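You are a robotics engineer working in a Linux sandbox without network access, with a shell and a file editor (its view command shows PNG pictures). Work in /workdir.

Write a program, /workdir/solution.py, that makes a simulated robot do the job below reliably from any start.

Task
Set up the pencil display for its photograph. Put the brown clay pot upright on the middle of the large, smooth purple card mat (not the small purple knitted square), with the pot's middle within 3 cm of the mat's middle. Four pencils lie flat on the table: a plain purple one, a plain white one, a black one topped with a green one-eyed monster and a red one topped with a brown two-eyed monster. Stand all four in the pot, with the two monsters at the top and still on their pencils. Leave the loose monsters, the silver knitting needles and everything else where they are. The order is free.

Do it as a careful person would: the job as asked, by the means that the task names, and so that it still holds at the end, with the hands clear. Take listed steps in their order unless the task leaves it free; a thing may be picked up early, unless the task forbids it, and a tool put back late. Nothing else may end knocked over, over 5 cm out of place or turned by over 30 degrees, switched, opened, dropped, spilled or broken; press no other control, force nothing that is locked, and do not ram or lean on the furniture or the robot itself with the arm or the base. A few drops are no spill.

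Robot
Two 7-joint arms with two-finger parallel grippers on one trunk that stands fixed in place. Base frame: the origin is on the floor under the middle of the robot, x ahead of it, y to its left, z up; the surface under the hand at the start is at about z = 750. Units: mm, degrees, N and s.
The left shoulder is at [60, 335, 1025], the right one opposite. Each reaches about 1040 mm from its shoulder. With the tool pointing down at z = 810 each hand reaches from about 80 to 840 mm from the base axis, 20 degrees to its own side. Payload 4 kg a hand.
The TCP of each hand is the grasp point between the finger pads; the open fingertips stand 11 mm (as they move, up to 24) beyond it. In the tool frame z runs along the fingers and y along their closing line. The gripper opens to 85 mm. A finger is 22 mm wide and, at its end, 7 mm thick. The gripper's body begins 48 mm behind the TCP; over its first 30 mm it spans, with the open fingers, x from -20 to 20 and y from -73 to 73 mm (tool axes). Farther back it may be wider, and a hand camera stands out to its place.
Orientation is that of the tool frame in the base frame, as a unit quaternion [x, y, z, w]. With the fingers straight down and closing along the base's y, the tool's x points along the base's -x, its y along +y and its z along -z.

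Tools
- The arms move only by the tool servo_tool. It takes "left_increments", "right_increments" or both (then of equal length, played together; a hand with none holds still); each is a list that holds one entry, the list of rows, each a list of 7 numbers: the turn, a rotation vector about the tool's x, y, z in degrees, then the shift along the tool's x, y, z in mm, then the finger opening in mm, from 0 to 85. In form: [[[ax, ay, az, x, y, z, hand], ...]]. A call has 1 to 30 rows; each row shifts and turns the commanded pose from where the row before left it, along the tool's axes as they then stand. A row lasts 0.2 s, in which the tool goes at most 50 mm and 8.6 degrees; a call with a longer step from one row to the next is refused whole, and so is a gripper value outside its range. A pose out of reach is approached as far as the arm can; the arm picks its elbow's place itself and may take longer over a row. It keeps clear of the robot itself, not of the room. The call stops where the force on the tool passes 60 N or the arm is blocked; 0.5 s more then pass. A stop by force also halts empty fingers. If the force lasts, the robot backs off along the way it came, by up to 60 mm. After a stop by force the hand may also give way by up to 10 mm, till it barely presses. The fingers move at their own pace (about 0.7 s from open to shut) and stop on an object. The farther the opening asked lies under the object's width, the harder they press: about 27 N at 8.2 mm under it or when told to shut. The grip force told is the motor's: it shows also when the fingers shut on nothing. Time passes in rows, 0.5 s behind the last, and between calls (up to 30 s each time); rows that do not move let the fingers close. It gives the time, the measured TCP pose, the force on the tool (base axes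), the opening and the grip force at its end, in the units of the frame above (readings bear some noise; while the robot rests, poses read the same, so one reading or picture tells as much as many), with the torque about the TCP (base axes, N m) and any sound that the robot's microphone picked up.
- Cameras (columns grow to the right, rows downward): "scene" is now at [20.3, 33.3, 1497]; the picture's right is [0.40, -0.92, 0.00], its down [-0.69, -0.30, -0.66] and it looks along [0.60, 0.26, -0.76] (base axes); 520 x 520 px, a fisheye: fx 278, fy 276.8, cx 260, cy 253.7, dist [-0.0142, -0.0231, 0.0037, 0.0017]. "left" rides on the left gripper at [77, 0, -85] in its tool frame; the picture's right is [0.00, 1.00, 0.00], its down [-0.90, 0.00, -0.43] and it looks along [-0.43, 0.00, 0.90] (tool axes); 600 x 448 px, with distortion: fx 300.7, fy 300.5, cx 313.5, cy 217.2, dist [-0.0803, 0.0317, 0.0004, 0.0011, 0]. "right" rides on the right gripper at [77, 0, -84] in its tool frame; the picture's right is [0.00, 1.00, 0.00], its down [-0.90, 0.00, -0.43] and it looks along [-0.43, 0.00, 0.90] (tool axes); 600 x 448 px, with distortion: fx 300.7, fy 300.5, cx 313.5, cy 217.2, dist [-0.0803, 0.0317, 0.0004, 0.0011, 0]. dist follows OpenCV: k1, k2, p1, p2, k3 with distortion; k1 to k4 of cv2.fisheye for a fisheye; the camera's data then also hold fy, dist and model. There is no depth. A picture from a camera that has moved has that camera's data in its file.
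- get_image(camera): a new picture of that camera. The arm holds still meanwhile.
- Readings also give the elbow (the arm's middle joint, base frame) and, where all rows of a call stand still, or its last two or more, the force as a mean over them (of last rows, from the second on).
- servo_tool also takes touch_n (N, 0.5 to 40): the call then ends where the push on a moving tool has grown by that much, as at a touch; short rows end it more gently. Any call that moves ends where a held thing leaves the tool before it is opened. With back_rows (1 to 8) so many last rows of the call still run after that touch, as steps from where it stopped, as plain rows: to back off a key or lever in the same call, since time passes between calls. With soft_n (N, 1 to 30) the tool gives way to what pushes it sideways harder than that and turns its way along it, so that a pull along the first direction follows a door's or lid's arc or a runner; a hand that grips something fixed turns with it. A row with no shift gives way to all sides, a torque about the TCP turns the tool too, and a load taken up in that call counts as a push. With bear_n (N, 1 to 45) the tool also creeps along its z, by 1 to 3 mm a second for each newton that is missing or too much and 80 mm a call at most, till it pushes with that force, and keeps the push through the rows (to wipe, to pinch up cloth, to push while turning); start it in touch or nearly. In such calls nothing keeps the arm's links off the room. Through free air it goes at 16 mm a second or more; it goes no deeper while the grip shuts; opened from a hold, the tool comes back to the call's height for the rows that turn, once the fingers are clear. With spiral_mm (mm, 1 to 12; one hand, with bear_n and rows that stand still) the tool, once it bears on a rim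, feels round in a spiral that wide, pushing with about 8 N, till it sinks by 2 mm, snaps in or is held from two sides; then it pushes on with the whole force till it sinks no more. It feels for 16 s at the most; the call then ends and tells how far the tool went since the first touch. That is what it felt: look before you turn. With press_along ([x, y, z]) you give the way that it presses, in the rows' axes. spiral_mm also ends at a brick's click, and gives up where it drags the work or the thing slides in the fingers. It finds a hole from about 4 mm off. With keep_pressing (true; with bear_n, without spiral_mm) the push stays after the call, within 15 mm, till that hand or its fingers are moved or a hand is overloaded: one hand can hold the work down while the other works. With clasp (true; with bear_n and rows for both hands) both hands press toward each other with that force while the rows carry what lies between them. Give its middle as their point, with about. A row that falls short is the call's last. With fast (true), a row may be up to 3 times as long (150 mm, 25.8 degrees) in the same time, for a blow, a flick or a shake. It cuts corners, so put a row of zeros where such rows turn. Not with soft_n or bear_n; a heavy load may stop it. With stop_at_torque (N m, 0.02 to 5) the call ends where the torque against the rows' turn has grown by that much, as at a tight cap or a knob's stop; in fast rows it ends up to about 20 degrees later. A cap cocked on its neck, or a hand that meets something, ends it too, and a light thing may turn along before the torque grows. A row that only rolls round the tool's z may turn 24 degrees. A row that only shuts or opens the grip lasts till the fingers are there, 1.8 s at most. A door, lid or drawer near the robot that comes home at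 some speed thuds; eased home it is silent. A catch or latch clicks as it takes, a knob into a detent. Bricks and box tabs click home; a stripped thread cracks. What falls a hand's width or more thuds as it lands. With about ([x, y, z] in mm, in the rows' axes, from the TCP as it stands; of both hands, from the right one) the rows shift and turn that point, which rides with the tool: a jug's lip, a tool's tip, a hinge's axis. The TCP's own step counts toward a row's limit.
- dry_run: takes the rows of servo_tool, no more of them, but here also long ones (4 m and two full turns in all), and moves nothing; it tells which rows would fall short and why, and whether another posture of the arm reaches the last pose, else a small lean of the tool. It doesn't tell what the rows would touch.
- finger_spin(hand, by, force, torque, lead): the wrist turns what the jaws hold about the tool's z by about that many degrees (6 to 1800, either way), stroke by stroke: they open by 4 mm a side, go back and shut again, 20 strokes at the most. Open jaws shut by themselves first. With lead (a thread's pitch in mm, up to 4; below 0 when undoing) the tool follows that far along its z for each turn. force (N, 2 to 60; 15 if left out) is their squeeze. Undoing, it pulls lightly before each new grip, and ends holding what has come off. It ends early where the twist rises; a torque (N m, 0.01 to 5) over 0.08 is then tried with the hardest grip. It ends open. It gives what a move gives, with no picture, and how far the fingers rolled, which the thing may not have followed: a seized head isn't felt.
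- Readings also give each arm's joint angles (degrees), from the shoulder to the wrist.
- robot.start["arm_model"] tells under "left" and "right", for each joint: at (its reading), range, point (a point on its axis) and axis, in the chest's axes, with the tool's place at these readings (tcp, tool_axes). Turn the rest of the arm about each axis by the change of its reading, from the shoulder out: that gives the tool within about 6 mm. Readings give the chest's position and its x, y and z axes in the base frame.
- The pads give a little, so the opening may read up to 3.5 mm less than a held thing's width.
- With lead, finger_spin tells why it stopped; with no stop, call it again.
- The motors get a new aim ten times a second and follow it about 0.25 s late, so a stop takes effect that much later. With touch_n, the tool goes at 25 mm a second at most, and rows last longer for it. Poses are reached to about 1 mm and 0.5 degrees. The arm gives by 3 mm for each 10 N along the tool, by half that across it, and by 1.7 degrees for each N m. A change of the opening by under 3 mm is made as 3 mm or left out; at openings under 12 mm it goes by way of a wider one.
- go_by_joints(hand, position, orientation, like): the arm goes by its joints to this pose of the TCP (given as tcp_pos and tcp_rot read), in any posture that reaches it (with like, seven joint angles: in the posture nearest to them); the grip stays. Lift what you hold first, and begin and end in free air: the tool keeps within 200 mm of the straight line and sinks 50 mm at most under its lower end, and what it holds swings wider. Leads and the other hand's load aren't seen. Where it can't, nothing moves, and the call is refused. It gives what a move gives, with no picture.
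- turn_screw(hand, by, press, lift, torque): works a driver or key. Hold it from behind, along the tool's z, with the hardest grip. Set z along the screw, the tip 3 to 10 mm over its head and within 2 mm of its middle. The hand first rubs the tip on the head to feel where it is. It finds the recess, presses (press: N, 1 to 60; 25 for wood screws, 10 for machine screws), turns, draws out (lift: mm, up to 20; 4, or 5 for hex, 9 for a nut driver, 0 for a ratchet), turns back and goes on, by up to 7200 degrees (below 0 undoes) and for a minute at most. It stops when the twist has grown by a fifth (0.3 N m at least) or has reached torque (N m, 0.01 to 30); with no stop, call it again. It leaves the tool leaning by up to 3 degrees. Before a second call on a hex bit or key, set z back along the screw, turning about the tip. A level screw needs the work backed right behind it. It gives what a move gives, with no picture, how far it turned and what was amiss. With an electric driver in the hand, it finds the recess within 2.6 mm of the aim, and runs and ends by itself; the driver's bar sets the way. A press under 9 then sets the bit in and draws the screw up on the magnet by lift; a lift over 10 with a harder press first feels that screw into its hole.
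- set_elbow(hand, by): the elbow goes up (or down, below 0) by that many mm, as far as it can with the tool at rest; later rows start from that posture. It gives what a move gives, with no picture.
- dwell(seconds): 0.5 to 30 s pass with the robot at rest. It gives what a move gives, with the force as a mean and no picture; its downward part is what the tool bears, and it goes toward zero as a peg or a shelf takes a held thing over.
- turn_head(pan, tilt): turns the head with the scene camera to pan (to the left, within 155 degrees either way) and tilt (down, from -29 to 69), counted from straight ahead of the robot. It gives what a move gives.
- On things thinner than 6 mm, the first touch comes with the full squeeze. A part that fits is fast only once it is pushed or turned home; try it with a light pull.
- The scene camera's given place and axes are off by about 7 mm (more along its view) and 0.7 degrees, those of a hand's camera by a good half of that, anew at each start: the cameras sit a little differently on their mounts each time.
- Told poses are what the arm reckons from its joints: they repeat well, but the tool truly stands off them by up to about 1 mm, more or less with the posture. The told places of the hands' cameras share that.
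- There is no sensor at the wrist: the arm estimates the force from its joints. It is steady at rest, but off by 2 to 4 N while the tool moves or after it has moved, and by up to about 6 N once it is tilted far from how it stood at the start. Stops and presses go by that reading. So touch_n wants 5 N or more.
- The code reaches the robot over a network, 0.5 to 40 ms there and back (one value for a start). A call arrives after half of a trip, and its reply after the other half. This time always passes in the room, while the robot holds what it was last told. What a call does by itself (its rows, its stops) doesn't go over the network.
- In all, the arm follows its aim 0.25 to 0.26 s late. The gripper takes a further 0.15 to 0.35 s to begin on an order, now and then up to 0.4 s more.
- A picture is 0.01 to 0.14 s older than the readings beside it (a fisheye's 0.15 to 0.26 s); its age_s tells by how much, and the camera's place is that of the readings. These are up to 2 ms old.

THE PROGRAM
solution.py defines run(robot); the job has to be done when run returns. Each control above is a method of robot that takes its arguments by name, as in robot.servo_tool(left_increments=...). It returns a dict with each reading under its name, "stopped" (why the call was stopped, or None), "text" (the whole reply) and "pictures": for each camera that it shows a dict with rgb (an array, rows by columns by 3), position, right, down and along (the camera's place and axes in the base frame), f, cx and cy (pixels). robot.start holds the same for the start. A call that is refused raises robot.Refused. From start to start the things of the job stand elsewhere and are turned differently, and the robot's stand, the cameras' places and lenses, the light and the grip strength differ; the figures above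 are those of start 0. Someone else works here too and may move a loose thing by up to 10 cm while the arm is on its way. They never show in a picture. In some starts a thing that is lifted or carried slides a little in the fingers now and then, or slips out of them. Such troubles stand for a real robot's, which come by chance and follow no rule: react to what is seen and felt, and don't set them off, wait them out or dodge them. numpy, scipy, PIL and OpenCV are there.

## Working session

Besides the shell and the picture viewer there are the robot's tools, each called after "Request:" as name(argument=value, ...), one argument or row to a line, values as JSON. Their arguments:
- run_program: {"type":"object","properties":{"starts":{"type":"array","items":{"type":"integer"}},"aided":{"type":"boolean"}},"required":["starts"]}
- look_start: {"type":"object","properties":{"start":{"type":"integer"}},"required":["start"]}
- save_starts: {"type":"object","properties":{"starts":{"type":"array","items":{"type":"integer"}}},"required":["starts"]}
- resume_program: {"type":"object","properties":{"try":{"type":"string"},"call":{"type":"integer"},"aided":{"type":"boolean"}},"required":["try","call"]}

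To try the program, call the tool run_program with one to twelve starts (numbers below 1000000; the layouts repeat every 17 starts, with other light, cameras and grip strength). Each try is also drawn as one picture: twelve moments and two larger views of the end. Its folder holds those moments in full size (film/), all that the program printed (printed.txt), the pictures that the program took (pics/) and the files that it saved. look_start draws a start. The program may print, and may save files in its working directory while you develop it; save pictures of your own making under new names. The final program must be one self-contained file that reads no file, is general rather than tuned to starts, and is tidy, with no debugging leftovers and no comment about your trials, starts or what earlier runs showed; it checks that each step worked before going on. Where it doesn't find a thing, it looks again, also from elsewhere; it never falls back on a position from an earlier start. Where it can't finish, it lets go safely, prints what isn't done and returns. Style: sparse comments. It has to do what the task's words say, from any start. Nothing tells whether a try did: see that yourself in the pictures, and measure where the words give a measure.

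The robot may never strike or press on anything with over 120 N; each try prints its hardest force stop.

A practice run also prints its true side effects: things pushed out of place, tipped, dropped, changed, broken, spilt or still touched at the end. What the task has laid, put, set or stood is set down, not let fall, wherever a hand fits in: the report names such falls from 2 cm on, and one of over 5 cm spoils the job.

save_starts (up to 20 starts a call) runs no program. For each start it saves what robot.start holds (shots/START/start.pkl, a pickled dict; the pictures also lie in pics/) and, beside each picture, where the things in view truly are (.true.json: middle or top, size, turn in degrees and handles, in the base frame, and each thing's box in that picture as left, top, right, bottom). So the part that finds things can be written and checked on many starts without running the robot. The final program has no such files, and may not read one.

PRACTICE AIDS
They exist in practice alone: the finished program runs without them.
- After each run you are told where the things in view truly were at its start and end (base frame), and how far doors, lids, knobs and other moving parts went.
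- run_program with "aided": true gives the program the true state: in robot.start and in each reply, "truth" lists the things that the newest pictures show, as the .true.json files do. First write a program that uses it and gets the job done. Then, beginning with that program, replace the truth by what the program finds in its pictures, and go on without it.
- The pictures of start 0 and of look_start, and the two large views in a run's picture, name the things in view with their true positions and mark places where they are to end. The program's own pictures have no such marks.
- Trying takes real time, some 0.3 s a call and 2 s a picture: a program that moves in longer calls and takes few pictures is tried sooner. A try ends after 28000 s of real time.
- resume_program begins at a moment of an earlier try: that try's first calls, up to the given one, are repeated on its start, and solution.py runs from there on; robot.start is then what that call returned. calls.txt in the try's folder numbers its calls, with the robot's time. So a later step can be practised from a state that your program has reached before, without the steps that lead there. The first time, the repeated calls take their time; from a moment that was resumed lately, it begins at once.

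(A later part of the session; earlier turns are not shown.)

Request:
run_program(
  starts=[34,35,36,37,38,39,40,41,42,43,44,45],
  aided=true,
)

```text
start 34: the program ran to its end; ended at 352 s after 201 calls; force stops 0; side effects: none; picture: runs/018_start34/film.png
truly, at the start (base frame, mm): clay pot middle [573.0, -104.0, 783.0], turned -60.0 degrees; display mat middle [836.0, 0.0, 751.0], turned -90.0 degrees; blunt pencil middle [520.0, 115.0, 754.0], turned -90.0 degrees; clay pot top [573.0, -104.0, 755.0], turned -60.0 degrees; blunt pencil middle [440.0, -140.0, 754.0], turned -90.0 degrees; pencil middle [413.0, 36.0, 761.0], turned -14.0 degrees; pencil middle [309.0, -25.0, 759.0], turned -92.0 degrees; three-eyed monster topper middle [538.0, -211.0, 771.0], turned -76.0 degrees; eyeless monster topper middle [535.0, -309.0, 766.0], turned -98.0 degrees; row counter button middle [560.0, 235.0, 774.0], slid to -0.0 (shut 0.0, open 4.0); row counter middle [570.0, 235.0, 761.0], turned -90.0 degrees; shaggy monster topper middle [638.0, -235.0, 773.0], turned -110.0 degrees; eyeless monster topper middle [629.0, -306.0, 766.0], turned -80.0 degrees; yarn strand middle [634.0, 145.0, 751.0]; yarn oddment middle [520.0, 300.0, 766.0], turned -90.0 degrees; knitting mill crank middle [590.0, 431.0, 918.0], turned to 0.0 degrees (shut 0.0, open 360.0)
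truly, at the end (base frame, mm): clay pot middle [839.0, 1.0, 784.0], turned -60.0 degrees; display mat middle [836.0, 0.0, 751.0], turned -90.0 degrees; blunt pencil middle [850.0, 21.0, 819.0], turned 129.0 degrees; clay pot top [839.0, 1.0, 756.0], turned -60.0 degrees; blunt pencil middle [865.0, 1.0, 827.0], turned 159.0 degrees; pencil middle [843.0, -16.0, 812.0], turned 5.0 degrees; pencil middle [832.0, 24.0, 822.0], turned 138.0 degrees; knitting mill crank middle [590.0, 431.0, 918.0], turned to 0.0 degrees (shut 0.0, open 360.0); needle ring middle [590.0, 545.0, 901.0], turned to 0.0 degrees (shut 0.0, open 360.0); yarn oddment middle [520.0, 300.0, 766.0], turned -90.0 degrees; eyeless monster topper middle [535.0, -309.0, 766.0], turned -98.0 degrees; yarn oddment middle [580.0, 312.0, 766.0], turned -40.0 degrees; knitted square middle [526.0, -434.0, 753.0], its own corners [[487.0, -381.0, 754.0], [494.0, -482.0, 753.0], [563.0, -487.0, 753.0], [556.0, -387.0, 753.0]], 100% lying open; three-eyed monster topper middle [538.0, -211.0, 771.0], turned -76.0 degrees; row counter middle [570.0, 235.0, 761.0], turned -90.0 degrees; eyeless monster topper middle [629.0, -306.0, 766.0], turned -80.0 degrees
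truly, parts that move: row counter button slides from 0 (shut) to 4 (open) mm: -0 at the start, -0 to -0 on the way, -0 at the end; knitting mill crank turns from 0 (shut) to 360 (open) degrees: 0 at the start, 0 to 0 on the way, 0 at the end; needle ring turns from 0 (shut) to 360 (open) degrees: 0 at the start, 0 to 0 on the way, 0 at the end; counter reset button slides from 0 (shut) to 4 (open) mm: -0 at the start, -0 to -0 on the way, -0 at the end
Looking again: the right arm was stopped: stopped (right hand): the held thing left the tool; the commanded pose is now the measured one
The display is set up.

start 35: the program ran to its end; ended at 359 s after 198 calls; force stops 0; side effects: none; picture: runs/018_start35/film.png
truly, at the start (base frame, mm): clay pot middle [627.0, 57.0, 783.0], turned -46.0 degrees; display mat middle [836.0, 50.0, 751.0], turned -90.0 degrees; blunt pencil middle [520.0, 165.0, 754.0], turned -90.0 degrees; clay pot top [627.0, 57.0, 755.0], turned -46.0 degrees; blunt pencil middle [440.0, -90.0, 754.0], turned -90.0 degrees; pencil middle [413.0, 86.0, 761.0], turned -14.0 degrees; pencil middle [309.0, 25.0, 759.0], turned -92.0 degrees; three-eyed monster topper middle [538.0, -161.0, 771.0], turned -76.0 degrees; shaggy monster topper middle [638.0, -185.0, 773.0], turned -110.0 degrees; eyeless monster topper middle [535.0, -259.0, 766.0], turned -98.0 degrees; knitting mill crank middle [590.0, 481.0, 918.0], turned to 0.0 degrees (shut 0.0, open 360.0); eyeless monster topper middle [629.0, -256.0, 766.0], turned -80.0 degrees; row counter button middle [560.0, 285.0, 774.0], slid to -0.0 (shut 0.0, open 4.0); one-eyed monster topper middle [403.0, 24.0, 765.0], turned -14.0 degrees; yarn oddment middle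 [520.0, 350.0, 766.0], turned -90.0 degrees; row counter middle [570.0, 285.0, 761.0], turned -90.0 degrees
truly, at the end (base frame, mm): clay pot middle [837.0, 51.0, 784.0], turned -43.0 degrees; display mat middle [836.0, 50.0, 751.0], turned -90.0 degrees; blunt pencil middle [856.0, 65.0, 820.0], turned 151.0 degrees; clay pot top [837.0, 51.0, 756.0], turned -43.0 degrees; blunt pencil middle [863.0, 51.0, 826.0], turned -71.0 degrees; pencil middle [833.0, 34.0, 812.0], turned -38.0 degrees; pencil middle [836.0, 76.0, 822.0], turned 121.0 degrees; knitting mill crank middle [590.0, 481.0, 918.0], turned to 0.0 degrees (shut 0.0, open 360.0); yarn oddment middle [520.0, 350.0, 766.0], turned -90.0 degrees; eyeless monster topper middle [535.0, -259.0, 766.0], turned -98.0 degrees; knitted square middle [526.0, -384.0, 753.0], its own corners [[487.0, -331.0, 754.0], [494.0, -432.0, 753.0], [563.0, -437.0, 753.0], [556.0, -337.0, 753.0]], 100% lying open; needle ring middle [590.0, 595.0, 901.0], turned to 0.0 degrees (shut 0.0, open 360.0); yarn oddment middle [580.0, 362.0, 766.0], turned -40.0 degrees; row counter middle [570.0, 285.0, 761.0], turned -90.0 degrees; knitted eye middle [510.0, -485.0, 764.0], turned -90.0 degrees; knitted eye middle [550.0, -485.0, 764.0], turned 60.0 degrees
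truly, parts that move: knitting mill crank turns from 0 (shut) to 360 (open) degrees: 0 at the start, 0 to 0 on the way, 0 at the end; row counter button slides from 0 (shut) to 4 (open) mm: -0 at the start, -0 to -0 on the way, -0 at the end; needle ring turns from 0 (shut) to 360 (open) degrees: 0 at the start, 0 to 0 on the way, 0 at the end
The display is set up.

start 36: the program ran to its end; ended at 320 s after 190 calls; force stops 0; side effects: none; picture: runs/018_start36/film.png
truly, at the start (base frame, mm): clay pot middle [543.0, -56.0, 783.0], turned 98.0 degrees; display mat middle [836.0, 50.0, 751.0], turned -90.0 degrees; blunt pencil middle [520.0, 165.0, 754.0], turned -90.0 degrees; clay pot top [543.0, -56.0, 755.0], turned 98.0 degrees; blunt pencil middle [440.0, -90.0, 754.0], turned -90.0 degrees; pencil middle [413.0, 86.0, 761.0], turned -14.0 degrees; pencil middle [309.0, 25.0, 759.0], turned -92.0 degrees; row counter button middle [560.0, 285.0, 774.0], slid to -0.0 (shut 0.0, open 4.0); row counter middle [570.0, 285.0, 761.0], turned -90.0 degrees; yarn oddment middle [520.0, 350.0, 766.0], turned -90.0 degrees; knitting mill crank middle [590.0, 481.0, 918.0], turned to 0.0 degrees (shut 0.0, open 360.0); yarn oddment middle [580.0, 362.0, 766.0], turned -40.0 degrees; yarn strand middle [634.0, 195.0, 751.0]; yarn oddment middle [640.0, 350.0, 766.0], turned 10.0 degrees; three-eyed monster topper middle [538.0, -161.0, 771.0], turned -76.0 degrees; one-eyed monster topper middle [403.0, 24.0, 765.0], turned -14.0 degrees
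truly, at the end (base frame, mm): clay pot middle [838.0, 56.0, 784.0], turned 99.0 degrees; display mat middle [836.0, 50.0, 751.0], turned -90.0 degrees; blunt pencil middle [849.0, 77.0, 823.0], turned 102.0 degrees; clay pot top [838.0, 56.0, 756.0], turned 99.0 degrees; blunt pencil middle [858.0, 72.0, 824.0], turned 162.0 degrees; pencil middle [848.0, 40.0, 812.0], turned 1.0 degrees; pencil middle [834.0, 80.0, 823.0], turned 145.0 degrees; knitting mill crank middle [590.0, 481.0, 918.0], turned to 0.0 degrees (shut 0.0, open 360.0); yarn oddment middle [520.0, 350.0, 766.0], turned -90.0 degrees; eyeless monster topper middle [535.0, -259.0, 766.0], turned -98.0 degrees; knitted square middle [526.0, -384.0, 753.0], its own corners [[487.0, -331.0, 754.0], [494.0, -431.0, 753.0], [563.0, -437.0, 753.0], [556.0, -337.0, 753.0]], 100% lying open; needle ring middle [590.0, 595.0, 901.0], turned to 0.0 degrees (shut 0.0, open 360.0); yarn oddment middle [580.0, 362.0, 766.0], turned -40.0 degrees; row counter middle [570.0, 285.0, 761.0], turned -90.0 degrees; knitted eye middle [510.0, -485.0, 764.0], turned -90.0 degrees; knitted eye middle [550.0, -485.0, 764.0], turned 60.0 degrees
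truly, parts that move: row counter button slides from 0 (shut) to 4 (open) mm: -0 at the start, -0 to -0 on the way, -0 at the end; knitting mill crank turns from 0 (shut) to 360 (open) degrees: 0 at the start, 0 to 0 on the way, 0 at the end; needle ring turns from 0 (shut) to 360 (open) degrees: 0 at the start, 0 to 0 on the way, 0 at the end; counter reset button slides from 0 (shut) to 4 (open) mm: -0 at the start, -0 to -0 on the way, -0 at the end
The display is set up.

start 37: the program ran to its end; ended at 328 s after 183 calls; force stops 0; side effects: none; picture: runs/018_start37/film.png
truly, at the start (base frame, mm): clay pot middle [692.0, -107.0, 783.0], turned 175.0 degrees; display mat middle [886.0, -50.0, 751.0], turned -90.0 degrees; blunt pencil middle [570.0, 65.0, 754.0], turned -90.0 degrees; clay pot top [692.0, -107.0, 755.0], turned 175.0 degrees; blunt pencil middle [490.0, -190.0, 754.0], turned -90.0 degrees; pencil middle [463.0, -14.0, 761.0], turned -14.0 degrees; pencil middle [359.0, -75.0, 759.0], turned -92.0 degrees; three-eyed monster topper middle [588.0, -261.0, 771.0], turned -76.0 degrees; eyeless monster topper middle [585.0, -359.0, 766.0], turned -98.0 degrees; shaggy monster topper middle [688.0, -285.0, 773.0], turned -110.0 degrees; eyeless monster topper middle [679.0, -355.0, 766.0], turned -80.0 degrees; knitted square middle [576.0, -484.0, 753.0], its own corners [[537.0, -431.0, 754.0], [544.0, -531.0, 753.0], [613.0, -537.0, 753.0], [606.0, -437.0, 753.0]], 100% lying open; one-eyed monster topper middle [453.0, -76.0, 765.0], turned -14.0 degrees; stuffing wad middle [767.0, -374.0, 759.0]; knitted square middle [670.0, -490.0, 753.0], its own corners [[641.0, -431.0, 753.0], [630.0, -531.0,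 753.0], [697.0, -548.0, 755.0], [708.0, -449.0, 753.0]], 100% lying open; stuffing wad middle [770.0, -434.0, 762.0]
truly, at the end (base frame, mm): clay pot middle [888.0, -46.0, 784.0], turned 175.0 degrees; display mat middle [886.0, -50.0, 751.0], turned -90.0 degrees; blunt pencil middle [905.0, -29.0, 824.0], turned 168.0 degrees; clay pot top [888.0, -46.0, 756.0], turned 175.0 degrees; blunt pencil middle [911.0, -36.0, 824.0], turned -80.0 degrees; pencil middle [899.0, -63.0, 816.0], turned 21.0 degrees; pencil middle [888.0, -21.0, 822.0], turned 135.0 degrees; knitting mill crank middle [640.0, 381.0, 918.0], turned to 0.0 degrees (shut 0.0, open 360.0); needle ring middle [640.0, 495.0, 901.0], turned to 0.0 degrees (shut 0.0, open 360.0); eyeless monster topper middle [585.0, -359.0, 766.0], turned -98.0 degrees; yarn oddment middle [570.0, 250.0, 766.0], turned -90.0 degrees; three-eyed monster topper middle [588.0, -261.0, 771.0], turned -76.0 degrees; yarn oddment middle [630.0, 262.0, 766.0], turned -40.0 degrees; knitted square middle [576.0, -484.0, 753.0], its own corners [[537.0, -431.0, 754.0], [544.0, -531.0, 753.0], [613.0, -537.0, 753.0], [606.0, -437.0, 753.0]], 100% lying open; eyeless monster topper middle [679.0, -355.0, 766.0], turned -80.0 degrees; row counter middle [620.0, 185.0, 761.0], turned -90.0 degrees
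truly, parts that move: counter reset button slides from 0 (shut) to 4 (open) mm: -0 at the start, -0 to -0 on the way, -0 at the end; knitting mill crank turns from 0 (shut) to 360 (open) degrees: 0 at the start, 0 to 0 on the way, 0 at the end; needle ring turns from 0 (shut) to 360 (open) degrees: 0 at the start, 0 to 0 on the way, 0 at the end; row counter button slides from 0 (shut) to 4 (open) mm: -0 at the start, -0 to -0 on the way, -0 at the end
The display is set up.

start 38: the program ran to its end; ended at 312 s after 174 calls; force stops 0; side effects: none; picture: runs/018_start38/film.png
truly, at the start (base frame, mm): clay pot middle [702.0, -98.0, 783.0], turned -158.0 degrees; display mat middle [886.0, 0.0, 751.0], turned -90.0 degrees; blunt pencil middle [570.0, 115.0, 754.0], turned -90.0 degrees; clay pot top [702.0, -98.0, 755.0], turned -158.0 degrees; blunt pencil middle [490.0, -140.0, 754.0], turned -90.0 degrees; pencil middle [463.0, 36.0, 761.0], turned -14.0 degrees; pencil middle [359.0, -25.0, 759.0], turned -92.0 degrees; three-eyed monster topper middle [588.0, -211.0, 771.0], turned -76.0 degrees; eyeless monster topper middle [585.0, -309.0, 766.0], turned -98.0 degrees; shaggy monster topper middle [688.0, -235.0, 773.0], turned -110.0 degrees; one-eyed monster topper middle [453.0, -26.0, 765.0], turned -14.0 degrees; eyeless monster topper middle [679.0, -306.0, 766.0], turned -80.0 degrees; knitted square middle [576.0, -434.0, 753.0], its own corners [[537.0, -381.0, 754.0], [544.0, -482.0, 753.0], [613.0, -487.0, 753.0], [606.0, -387.0, 753.0]], 100% lying open; row counter button middle [610.0, 235.0, 774.0], slid to -0.0 (shut 0.0, open 4.0); two-eyed monster topper middle [280.0, -26.0, 763.0], turned -92.0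 degrees; row counter middle [620.0, 235.0, 761.0], turned -90.0 degrees
truly, at the end (base frame, mm): clay pot middle [888.0, 2.0, 784.0], turned -157.0 degrees; display mat middle [886.0, 0.0, 751.0], turned -90.0 degrees; blunt pencil middle [900.0, 22.0, 822.0], turned 67.0 degrees; clay pot top [888.0, 2.0, 756.0], turned -157.0 degrees; blunt pencil middle [908.0, 18.0, 825.0], turned -135.0 degrees; pencil middle [895.0, -15.0, 813.0], turned -8.0 degrees; pencil middle [884.0, 27.0, 823.0], turned 133.0 degrees; needle ring middle [640.0, 545.0, 901.0], turned to 0.0 degrees (shut 0.0, open 360.0); yarn oddment middle [570.0, 300.0, 766.0], turned -90.0 degrees; eyeless monster topper middle [585.0, -309.0, 766.0], turned -98.0 degrees; knitted square middle [576.0, -434.0, 753.0], its own corners [[537.0, -381.0, 754.0], [544.0, -482.0, 753.0], [613.0, -487.0, 753.0], [606.0, -387.0, 753.0]], 100% lying open; three-eyed monster topper middle [588.0, -211.0, 771.0], turned -76.0 degrees; yarn oddment middle [630.0, 312.0, 766.0], turned -40.0 degrees; row counter middle [620.0, 235.0, 761.0], turned -90.0 degrees; knitted eye middle [560.0, -535.0, 764.0], turned -90.0 degrees; eyeless monster topper middle [679.0, -306.0, 766.0], turned -80.0 degrees
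truly, parts that move: row counter button slides from 0 (shut) to 4 (open) mm: -0 at the start, -0 to -0 on the way, -0 at the end; knitting mill crank turns from 0 (shut) to 360 (open) degrees: 0 at the start, 0 to 0 on the way, 0 at the end; needle ring turns from 0 (shut) to 360 (open) degrees: 0 at the start, 0 to 0 on the way, 0 at the end
The display is set up.

start 39: the program ran to its end; ended at 350 s after 197 calls; force stops 0; side effects: none; picture: runs/018_start39/film.png
truly, at the start (base frame, mm): clay pot middle [547.0, -150.0, 783.0], turned -78.0 degrees; display mat middle [836.0, -50.0, 751.0], turned -90.0 degrees; blunt pencil middle [520.0, 65.0, 754.0], turned -90.0 degrees; clay pot top [547.0, -150.0, 755.0], turned -78.0 degrees; blunt pencil middle [440.0, -190.0, 754.0], turned -90.0 degrees; pencil middle [413.0, -14.0, 761.0], turned -14.0 degrees; pencil middle [309.0, -75.0, 759.0], turned -92.0 degrees; three-eyed monster topper middle [538.0, -261.0, 771.0], turned -76.0 degrees; eyeless monster topper middle [535.0, -359.0, 766.0], turned -98.0 degrees; shaggy monster topper middle [638.0, -285.0, 773.0], turned -110.0 degrees; eyeless monster topper middle [629.0, -355.0, 766.0], turned -80.0 degrees; stuffing wad middle [717.0, -374.0, 759.0]; knitted square middle [526.0, -484.0, 753.0], its own corners [[487.0, -431.0, 754.0], [494.0, -531.0, 753.0], [563.0, -537.0, 753.0], [556.0, -437.0, 753.0]], 100% lying open; knitted square middle [620.0, -490.0, 753.0], its own corners [[591.0, -431.0, 753.0], [580.0, -531.0, 753.0], [647.0, -548.0, 755.0], [658.0, -449.0, 753.0]], 100% lying open; stuffing wad middle [720.0, -434.0, 762.0]; row counter button middle [560.0, 185.0, 774.0], slid to -0.0 (shut 0.0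, open 4.0)
truly, at the end (base frame, mm): clay pot middle [837.0, -50.0, 784.0], turned -76.0 degrees; display mat middle [836.0, -50.0, 751.0], turned -90.0 degrees; blunt pencil middle [859.0, -45.0, 820.0], turned -144.0 degrees; clay pot top [837.0, -50.0, 756.0], turned -76.0 degrees; blunt pencil middle [859.0, -64.0, 829.0], turned 168.0 degrees; pencil middle [836.0, -69.0, 814.0], turned -50.0 degrees; pencil middle [836.0, -25.0, 822.0], turned 107.0 degrees; knitting mill crank middle [590.0, 381.0, 918.0], turned to 0.0 degrees (shut 0.0, open 360.0); needle ring middle [590.0, 495.0, 901.0], turned to 0.0 degrees (shut 0.0, open 360.0); eyeless monster topper middle [535.0, -359.0, 766.0], turned -98.0 degrees; yarn oddment middle [520.0, 250.0, 766.0], turned -90.0 degrees; three-eyed monster topper middle [538.0, -261.0, 771.0], turned -76.0 degrees; yarn oddment middle [580.0, 262.0, 766.0], turned -40.0 degrees; knitted square middle [526.0, -484.0, 753.0], its own corners [[487.0, -431.0, 754.0], [494.0, -531.0, 753.0], [563.0, -537.0, 753.0], [556.0, -437.0, 753.0]], 100% lying open; eyeless monster topper middle [629.0, -355.0, 766.0], turned -80.0 degrees; shaggy monster topper middle [638.0, -285.0, 773.0], turned -110.0 degrees
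truly, parts that move: row counter button slides from 0 (shut) to 4 (open) mm: -0 at the start, -0 to -0 on the way, -0 at the end; knitting mill crank turns from 0 (shut) to 360 (open) degrees: 0 at the start, 0 to 0 on the way, 0 at the end; needle ring turns from 0 (shut) to 360 (open) degrees: 0 at the start, 0 to 0 on the way, 0 at the end
The display is set up.

start 40: the program did not end by itself; ended at 215 s after 130 calls; force stops 0; side effects: pencil black is still touched; picture: runs/018_start40/film.png
truly, at the start (base frame, mm): clay pot middle [562.0, -28.0, 783.0], turned -128.0 degrees; display mat middle [836.0, 0.0, 751.0], turned -90.0 degrees; blunt pencil middle [520.0, 115.0, 754.0], turned -90.0 degrees; clay pot top [562.0, -28.0, 755.0], turned -128.0 degrees; blunt pencil middle [440.0, -140.0, 754.0], turned -90.0 degrees; pencil middle [413.0, 36.0, 761.0], turned -14.0 degrees; pencil middle [309.0, -25.0, 759.0], turned -92.0 degrees; three-eyed monster topper middle [538.0, -211.0, 771.0], turned -76.0 degrees; eyeless monster topper middle [535.0, -309.0, 766.0], turned -98.0 degrees; shaggy monster topper middle [638.0, -235.0, 773.0], turned -110.0 degrees; eyeless monster topper middle [629.0, -306.0, 766.0], turned -80.0 degrees; knitting mill crank middle [590.0, 431.0, 918.0], turned to 0.0 degrees (shut 0.0, open 360.0); row counter button middle [560.0, 235.0, 774.0], slid to -0.0 (shut 0.0, open 4.0); yarn oddment middle [520.0, 300.0, 766.0], turned -90.0 degrees; row counter middle [570.0, 235.0, 761.0], turned -90.0 degrees; yarn oddment middle [580.0, 312.0, 766.0], turned -40.0 degrees
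truly, at the end (base frame, mm): clay pot middle [840.0, 1.0, 784.0], turned -123.0 degrees; display mat middle [836.0, 0.0, 751.0], turned -90.0 degrees; blunt pencil middle [859.0, 13.0, 820.0], turned -131.0 degrees; clay pot top [840.0, 1.0, 756.0], turned -123.0 degrees; blunt pencil middle [864.0, 6.0, 822.0], turned -166.0 degrees; pencil middle [414.0, 36.0, 870.0], turned -20.0 degrees; pencil middle [309.0, -25.0, 759.0], turned -92.0 degrees; one-eyed monster topper middle [404.0, -25.0, 876.0], turned -20.0 degrees; shaggy monster topper middle [638.0, -235.0, 773.0], turned -110.0 degrees; two-eyed monster topper middle [230.0, -26.0, 763.0], turned -92.0 degrees; three-eyed monster topper middle [538.0, -211.0, 771.0], turned -76.0 degrees; eyeless monster topper middle [629.0, -306.0, 766.0], turned -80.0 degrees; stuffing wad middle [717.0, -324.0, 759.0]; eyeless monster topper middle [535.0, -309.0, 766.0], turned -98.0 degrees; knitting needle middle [717.0, 24.0, 753.0], turned -1.0 degrees; knitting needle middle [732.0, 34.0, 753.0], turned -4.0 degrees
truly, parts that move: knitting mill crank turns from 0 (shut) to 360 (open) degrees: 0 at the start, 0 to 0 on the way, 0 at the end; row counter button slides from 0 (shut) to 4 (open) mm: -0 at the start, -0 to -0 on the way, -0 at the end; needle ring turns from 0 (shut) to 360 (open) degrees: 0 at the start, 0 to 0 on the way, 0 at the end

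start 41: the program ran to its end; ended at 316 s after 179 calls; force stops 0; side effects: none; picture: runs/018_start41/film.png
truly, at the start (base frame, mm): clay pot middle [587.0, -112.0, 783.0], turned -22.0 degrees; display mat middle [836.0, 0.0, 751.0], turned -90.0 degrees; blunt pencil middle [520.0, 115.0, 754.0], turned -90.0 degrees; clay pot top [587.0, -112.0, 755.0], turned -22.0 degrees; blunt pencil middle [440.0, -140.0, 754.0], turned -90.0 degrees; pencil middle [413.0, 36.0, 761.0], turned -14.0 degrees; pencil middle [309.0, -25.0, 759.0], turned -92.0 degrees; three-eyed monster topper middle [538.0, -211.0, 771.0], turned -76.0 degrees; eyeless monster topper middle [535.0, -309.0, 766.0], turned -98.0 degrees; row counter button middle [560.0, 235.0, 774.0], slid to -0.0 (shut 0.0, open 4.0); shaggy monster topper middle [638.0, -235.0, 773.0], turned -110.0 degrees; row counter middle [570.0, 235.0, 761.0], turned -90.0 degrees; eyeless monster topper middle [629.0, -306.0, 766.0], turned -80.0 degrees; yarn oddment middle [520.0, 300.0, 766.0], turned -90.0 degrees; knitting mill crank middle [590.0, 431.0, 918.0], turned to 0.0 degrees (shut 0.0, open 360.0); yarn strand middle [634.0, 145.0, 751.0]
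truly, at the end (base frame, mm): clay pot middle [838.0, 0.0, 784.0], turned -22.0 degrees; display mat middle [836.0, 0.0, 751.0], turned -90.0 degrees; blunt pencil middle [851.0, 20.0, 823.0], turned 172.0 degrees; clay pot top [838.0, 0.0, 756.0], turned -22.0 degrees; blunt pencil middle [858.0, 15.0, 824.0], turned -122.0 degrees; pencil middle [848.0, -15.0, 812.0], turned -19.0 degrees; pencil middle [839.0, 19.0, 824.0], turned 145.0 degrees; knitting mill crank middle [590.0, 431.0, 918.0], turned to 0.0 degrees (shut 0.0, open 360.0); needle ring middle [590.0, 545.0, 901.0], turned to 0.0 degrees (shut 0.0, open 360.0); yarn oddment middle [520.0, 300.0, 766.0], turned -90.0 degrees; eyeless monster topper middle [535.0, -309.0, 766.0], turned -98.0 degrees; yarn oddment middle [580.0, 312.0, 766.0], turned -40.0 degrees; knitted square middle [526.0, -434.0, 753.0], its own corners [[487.0, -381.0, 754.0], [494.0, -482.0, 753.0], [563.0, -487.0, 753.0], [556.0, -387.0, 753.0]], 100% lying open; three-eyed monster topper middle [538.0, -211.0, 771.0], turned -76.0 degrees; row counter middle [570.0, 235.0, 761.0], turned -90.0 degrees; eyeless monster topper middle [629.0, -306.0, 766.0], turned -80.0 degrees
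truly, parts that move: row counter button slides from 0 (shut) to 4 (open) mm: -0 at the start, -0 to -0 on the way, -0 at the end; knitting mill crank turns from 0 (shut) to 360 (open) degrees: 0 at the start, 0 to 0 on the way, 0 at the end; counter reset button slides from 0 (shut) to 4 (open) mm: -0 at the start, -0 to -0 on the way, -0 at the end; needle ring turns from 0 (shut) to 360 (open) degrees: 0 at the start, 0 to 0 on the way, 0 at the end
The display is set up.

start 42: the program did not end by itself; ended at 149 s after 88 calls; force stops 0; side effects: blunt purple is still touched; picture: runs/018_start42/film.png
truly, at the start (base frame, mm): clay pot middle [559.0, -34.0, 783.0], turned -158.0 degrees; display mat middle [836.0, 0.0, 751.0], turned -90.0 degrees; blunt pencil middle [520.0, 115.0, 754.0], turned -90.0 degrees; clay pot top [559.0, -34.0, 755.0], turned -158.0 degrees; blunt pencil middle [440.0, -140.0, 754.0], turned -90.0 degrees; pencil middle [413.0, 36.0, 761.0], turned -14.0 degrees; pencil middle [309.0, -25.0, 759.0], turned -92.0 degrees; row counter button middle [560.0, 235.0, 774.0], slid to -0.0 (shut 0.0, open 4.0); row counter middle [570.0, 235.0, 761.0], turned -90.0 degrees; knitting mill crank middle [590.0, 431.0, 918.0], turned to 0.0 degrees (shut 0.0, open 360.0); yarn oddment middle [520.0, 300.0, 766.0], turned -90.0 degrees; three-eyed monster topper middle [538.0, -211.0, 771.0], turned -76.0 degrees; eyeless monster topper middle [535.0, -309.0, 766.0], turned -98.0 degrees; yarn oddment middle [580.0, 312.0, 766.0], turned -40.0 degrees; yarn strand middle [634.0, 145.0, 751.0]; yarn oddment middle [640.0, 300.0, 766.0], turned 10.0 degrees
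truly, at the end (base frame, mm): clay pot middle [835.0, 0.0, 784.0], turned -158.0 degrees; display mat middle [836.0, 0.0, 751.0], turned -90.0 degrees; blunt pencil middle [522.0, 114.0, 898.0], turned 171.0 degrees; clay pot top [835.0, 0.0, 756.0], turned -158.0 degrees; blunt pencil middle [859.0, 8.0, 822.0], turned -160.0 degrees; pencil middle [413.0, 36.0, 761.0], turned -14.0 degrees; pencil middle [309.0, -25.0, 759.0], turned -92.0 degrees; row counter button middle [560.0, 235.0, 774.0], slid to -0.0 (shut 0.0, open 4.0); shaggy monster topper middle [638.0, -235.0, 773.0], turned -110.0 degrees; row counter middle [570.0, 235.0, 761.0], turned -90.0 degrees; yarn strand middle [634.0, 145.0, 751.0]; three-eyed monster topper middle [538.0, -211.0, 771.0], turned -76.0 degrees; yarn oddment middle [520.0, 300.0, 766.0], turned -90.0 degrees; eyeless monster topper middle [629.0, -306.0, 766.0], turned -80.0 degrees; yarn oddment middle [580.0, 312.0, 766.0], turned -40.0 degrees; one-eyed monster topper middle [403.0, -26.0, 765.0], turned -14.0 degrees
truly, parts that move: row counter button slides from 0 (shut) to 4 (open) mm: -0 at the start, -0 to -0 on the way, -0 at the end; knitting mill crank turns from 0 (shut) to 360 (open) degrees: 0 at the start, 0 to 0 on the way, 0 at the end; needle ring turns from 0 (shut) to 360 (open) degrees: 0 at the start, 0 to 0 on the way, 0 at the end

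start 43: the program ran to its end; ended at 323 s after 187 calls; force stops 0; side effects: none; picture: runs/018_start43/film.png
truly, at the start (base frame, mm): clay pot middle [546.0, -133.0, 783.0], turned 163.0 degrees; display mat middle [836.0, -50.0, 751.0], turned -90.0 degrees; blunt pencil middle [520.0, 65.0, 754.0], turned -90.0 degrees; clay pot top [546.0, -133.0, 755.0], turned 163.0 degrees; blunt pencil middle [440.0, -190.0, 754.0], turned -90.0 degrees; pencil middle [413.0, -14.0, 761.0], turned -14.0 degrees; pencil middle [309.0, -75.0, 759.0], turned -92.0 degrees; row counter button middle [560.0, 185.0, 774.0], slid to -0.0 (shut 0.0, open 4.0); three-eyed monster topper middle [538.0, -261.0, 771.0], turned -76.0 degrees; one-eyed monster topper middle [403.0, -76.0, 765.0], turned -14.0 degrees; row counter middle [570.0, 185.0, 761.0], turned -90.0 degrees; eyeless monster topper middle [535.0, -359.0, 766.0], turned -98.0 degrees; yarn oddment middle [520.0, 250.0, 766.0], turned -90.0 degrees; yarn strand middle [634.0, 95.0, 751.0]; shaggy monster topper middle [638.0, -285.0, 773.0], turned -110.0 degrees; eyeless monster topper middle [629.0, -356.0, 766.0], turned -80.0 degrees
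truly, at the end (base frame, mm): clay pot middle [833.0, -49.0, 784.0], turned 164.0 degrees; display mat middle [836.0, -50.0, 751.0], turned -90.0 degrees; blunt pencil middle [847.0, -29.0, 823.0], turned 114.0 degrees; clay pot top [833.0, -49.0, 756.0], turned 164.0 degrees; blunt pencil middle [854.0, -34.0, 824.0], turned -93.0 degrees; pencil middle [842.0, -64.0, 813.0], turned -48.0 degrees; pencil middle [836.0, -32.0, 825.0], turned 127.0 degrees; knitting mill crank middle [590.0, 381.0, 918.0], turned to 0.0 degrees (shut 0.0, open 360.0); needle ring middle [590.0, 495.0, 901.0], turned to 0.0 degrees (shut 0.0, open 360.0); eyeless monster topper middle [535.0, -359.0, 766.0], turned -98.0 degrees; yarn oddment middle [520.0, 250.0, 766.0], turned -90.0 degrees; three-eyed monster topper middle [538.0, -261.0, 771.0], turned -76.0 degrees; yarn oddment middle [580.0, 262.0, 766.0], turned -40.0 degrees; knitted square middle [526.0, -484.0, 753.0], its own corners [[487.0, -431.0, 754.0], [494.0, -532.0, 753.0], [563.0, -537.0, 753.0], [556.0, -437.0, 753.0]], 100% lying open; eyeless monster topper middle [629.0, -356.0, 766.0], turned -80.0 degrees; shaggy monster topper middle [638.0, -285.0, 773.0], turned -110.0 degrees
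truly, parts that move: row counter button slides from 0 (shut) to 4 (open) mm: -0 at the start, -0 to -0 on the way, -0 at the end; knitting mill crank turns from 0 (shut) to 360 (open) degrees: 0 at the start, 0 to 0 on the way, 0 at the end; needle ring turns from 0 (shut) to 360 (open) degrees: 0 at the start, 0 to 0 on the way, 0 at the end
The display is set up.

start 44: the program ran to its end; ended at 373 s after 211 calls; force stops 0; side effects: none; picture: runs/018_start44/film.png
truly, at the start (base frame, mm): clay pot middle [625.0, -92.0, 783.0], turned 49.0 degrees; display mat middle [836.0, 0.0, 751.0], turned -90.0 degrees; blunt pencil middle [520.0, 115.0, 754.0], turned -90.0 degrees; clay pot top [625.0, -92.0, 755.0], turned 49.0 degrees; blunt pencil middle [440.0, -140.0, 754.0], turned -90.0 degrees; pencil middle [413.0, 36.0, 761.0], turned -14.0 degrees; pencil middle [309.0, -25.0, 759.0], turned -92.0 degrees; row counter button middle [560.0, 235.0, 774.0], slid to -0.0 (shut 0.0, open 4.0); row counter middle [570.0, 235.0, 761.0], turned -90.0 degrees; yarn oddment middle [520.0, 300.0, 766.0], turned -90.0 degrees; knitting mill crank middle [590.0, 431.0, 918.0], turned to 0.0 degrees (shut 0.0, open 360.0); yarn oddment middle [580.0, 312.0, 766.0], turned -40.0 degrees; three-eyed monster topper middle [538.0, -211.0, 771.0], turned -76.0 degrees; eyeless monster topper middle [535.0, -309.0, 766.0], turned -98.0 degrees; yarn strand middle [634.0, 145.0, 751.0]; yarn oddment middle [640.0, 300.0, 766.0], turned 10.0 degrees
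truly, at the end (base frame, mm): clay pot middle [837.0, 2.0, 784.0], turned 48.0 degrees; display mat middle [836.0, 0.0, 751.0], turned -90.0 degrees; blunt pencil middle [856.0, 16.0, 822.0], turned -139.0 degrees; clay pot top [837.0, 2.0, 756.0], turned 48.0 degrees; blunt pencil middle [860.0, 10.0, 823.0], turned -136.0 degrees; pencil middle [845.0, -15.0, 813.0], turned -6.0 degrees; pencil middle [833.0, 26.0, 823.0], turned 139.0 degrees; knitting mill crank middle [590.0, 431.0, 918.0], turned to 0.0 degrees (shut 0.0, open 360.0); needle ring middle [590.0, 545.0, 901.0], turned to 0.0 degrees (shut 0.0, open 360.0); yarn oddment middle [520.0, 300.0, 766.0], turned -90.0 degrees; eyeless monster topper middle [535.0, -309.0, 766.0], turned -98.0 degrees; yarn oddment middle [580.0, 312.0, 766.0], turned -40.0 degrees; knitted square middle [526.0, -434.0, 753.0], its own corners [[487.0, -381.0, 754.0], [494.0, -482.0, 753.0], [563.0, -487.0, 753.0], [556.0, -387.0, 753.0]], 100% lying open; three-eyed monster topper middle [538.0, -211.0, 771.0], turned -76.0 degrees; row counter middle [570.0, 235.0, 761.0], turned -90.0 degrees; eyeless monster topper middle [629.0, -306.0, 766.0], turned -80.0 degrees
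truly, parts that move: row counter button slides from 0 (shut) to 4 (open) mm: -0 at the start, -0 to -0 on the way, -0 at the end; knitting mill crank turns from 0 (shut) to 360 (open) degrees: 0 at the start, 0 to 0 on the way, 0 at the end; needle ring turns from 0 (shut) to 360 (open) degrees: 0 at the start, 0 to 0 on the way, 0 at the end; counter reset button slides from 0 (shut) to 4 (open) mm: -0 at the start, -0 to -0 on the way, -0 at the end
Looking again: the right arm was stopped: stopped (right hand): the held thing left the tool; the commanded pose is now the measured one
Looking again: the white pencil is no longer where it was
The display is set up.

start 45: the program ran to its end; ended at 370 s after 198 calls; force stops 0; side effects: none; picture: runs/018_start45/film.png
truly, at the start (base frame, mm): clay pot middle [653.0, -11.0, 783.0], turned 73.0 degrees; display mat middle [836.0, 50.0, 751.0], turned -90.0 degrees; blunt pencil middle [520.0, 165.0, 754.0], turned -90.0 degrees; clay pot top [653.0, -11.0, 755.0], turned 73.0 degrees; blunt pencil middle [440.0, -90.0, 754.0], turned -90.0 degrees; pencil middle [413.0, 86.0, 761.0], turned -14.0 degrees; pencil middle [309.0, 25.0, 759.0], turned -92.0 degrees; three-eyed monster topper middle [538.0, -161.0, 771.0], turned -76.0 degrees; eyeless monster topper middle [535.0, -259.0, 766.0], turned -98.0 degrees; row counter button middle [560.0, 285.0, 774.0], slid to -0.0 (shut 0.0, open 4.0); shaggy monster topper middle [638.0, -185.0, 773.0], turned -110.0 degrees; row counter middle [570.0, 285.0, 761.0], turned -90.0 degrees; eyeless monster topper middle [629.0, -256.0, 766.0], turned -80.0 degrees; yarn strand middle [634.0, 195.0, 751.0]; yarn oddment middle [520.0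, 350.0, 766.0], turned -90.0 degrees; yarn oddment middle [580.0, 362.0, 766.0], turned -40.0 degrees
truly, at the end (base frame, mm): clay pot middle [837.0, 49.0, 784.0], turned 73.0 degrees; display mat middle [836.0, 50.0, 751.0], turned -90.0 degrees; blunt pencil middle [858.0, 60.0, 821.0], turned -147.0 degrees; clay pot top [837.0, 49.0, 756.0], turned 73.0 degrees; blunt pencil middle [864.0, 49.0, 828.0], turned -100.0 degrees; pencil middle [846.0, 32.0, 814.0], turned -100.0 degrees; pencil middle [838.0, 73.0, 821.0], turned 68.0 degrees; knitting mill crank middle [590.0, 481.0, 918.0], turned to 0.0 degrees (shut 0.0, open 360.0); yarn oddment middle [520.0, 350.0, 766.0], turned -90.0 degrees; eyeless monster topper middle [535.0, -259.0, 766.0], turned -98.0 degrees; knitted square middle [526.0, -384.0, 753.0], its own corners [[487.0, -331.0, 754.0], [494.0, -432.0, 753.0], [563.0, -437.0, 753.0], [556.0, -337.0, 753.0]], 100% lying open; needle ring middle [590.0, 595.0, 901.0], turned to 0.0 degrees (shut 0.0, open 360.0); yarn oddment middle [580.0, 362.0, 766.0], turned -40.0 degrees; row counter middle [570.0, 285.0, 761.0], turned -90.0 degrees; knitted eye middle [510.0, -485.0, 764.0], turned -90.0 degrees; knitted eye middle [550.0, -485.0, 764.0], turned 60.0 degrees
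truly, parts that move: row counter button slides from 0 (shut) to 4 (open) mm: -0 at the start, -0 to -0 on the way, -0 at the end; knitting mill crank turns from 0 (shut) to 360 (open) degrees: 0 at the start, 0 to 0 on the way, 0 at the end; needle ring turns from 0 (shut) to 360 (open) degrees: 0 at the start, 0 to 0 on the way, 0 at the end
Looking again: the red pencil is not in the fingers
The display is set up.
```

```bash
cd /workdir && for s in 40 42; do ls runs/018_start$s | grep -v pkl; tail -5 runs/018_start$s/log.txt; echo ---; tail -3 runs/018_start$s/calls.txt | cut -c1-200; cat runs/018_start$s/printed.txt; done; free -m; dmesg 2>/dev/null | tail -5; python sm.py 018
```

```text
calls.txt
film
film.png
log.txt
pics
printed.txt
solution.py
   touch [ 0.8  0.4 -0.6]
  look 41 descend left t211  pot(840,1,784)/0 white(864,6,822)/35 purple(859,13,820)/33 black(413,36,761)/82 red(309,-25,759)/84
   descend 0 (0.59, 0.54, 1.0) [0. 0. 0.]
   held (array([-87.1,   0. ,  23.6]), array([ 1. , -0. , -0.1])) 6.8
> stand left black t215 cpu11
---
128 211.2 s get_image
129 212.9 s servo_tool
130 215.1 s servo_tool
calls.txt
film
film.png
log.txt
pics
printed.txt
solution.py
   touch [0.5 0.6 0.4]
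  look 28 descend left t145  pot(835,0,784)/0 white(859,8,822)/35 purple(520,115,754)/90 black(413,36,761)/82 red(309,-25,759)/84
   descend 0 (0.67, 0.95, 0.95) [0. 0. 0.]
   held (array([-95.5,  -0. ,  21.6]), array([ 1.,  0., -0.])) 7.9
> stand left purple t149 cpu7
---
86 144.9 s get_image
87 146.6 s servo_tool
88 149.2 s servo_tool
               total        used        free      shared  buff/cache   available
Mem:            3984         359        3421          13         431        3625
Swap:              0           0           0
018_start34    t352  we:0/31/z827 pe:61/34/z819 bk:-77/35/z812 rd:107/33/z822 | 58:right arm was stopped: stopped (right hand): the | 61:MOVE white [ 440 -140  754]>[550 -50 754] | 120:slip purple [-96.3   0.   13.1] [ 1.   0.  -0.1] True
018_start35    t359  we:0/30/z826 pe:36/32/z820 bk:-103/35/z812 rd:92/34/z822 | 18:MOVE pot [627  57 783]>[544   7 783]
018_start36    t320  we:39/33/z824 pe:62/28/z823 bk:-58/34/z812 rd:99/35/z823 | 
018_start37    t328  we:23/33/z824 pe:45/27/z824 bk:-57/37/z816 rd:90/35/z822 | 138:slip black [-87.7   0.    8. ] [1. 0. 0.] True
018_start38    t312  we:39/32/z825 pe:59/30/z822 bk:-68/33/z813 rd:99/35/z823 | 
018_start39    t350  we:-32/28/z829 pe:13/32/z820 bk:-93/32/z814 rd:92/34/z822 | 14:MOVE pot [ 547 -150  783]>[ 632 -182  783]
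018_start40 > stand  we:12/35/z822 pe:32/33/z820 bk:175/82/z761 rd:-177/84/z759 | 14:MOVE pot [562 -28 783]>[537 -88 783]
018_start41    t316  we:37/33/z824 pe:57/27/z823 bk:-56/34/z812 rd:87/31/z824 | 
018_start42 > stand  we:18/35/z822 pe:160/90/z754 bk:175/82/z761 rd:-177/84/z759 | 
018_start43    t323  we:36/33/z824 pe:55/27/z823 bk:-59/34/z813 rd:80/29/z825 | 62:slip white [-128.2    0.    20.5] [ 1.  0. -0.] True | 68:slip white [-100.2    0.    19.8] [ 1.  0. -0.] True
018_start44    t373  we:19/34/z823 pe:36/30/z822 bk:-65/34/z813 rd:99/33/z823 | 56:right arm was stopped: stopped (right hand): the | 59:MOVE white [ 440 -140  754]>[587 -40 754] | 63:white pencil is no longer where it was
018_start45    t370  we:0/27/z828 pe:28/31/z821 bk:-62/32/z814 rd:88/36/z821 | 178:stopped in row 7 (right hand): the held thing left the tool; the com | 179:red pencil is not in the fingers | 182:MOVE red [309  25 759]>[330  22 762]
```

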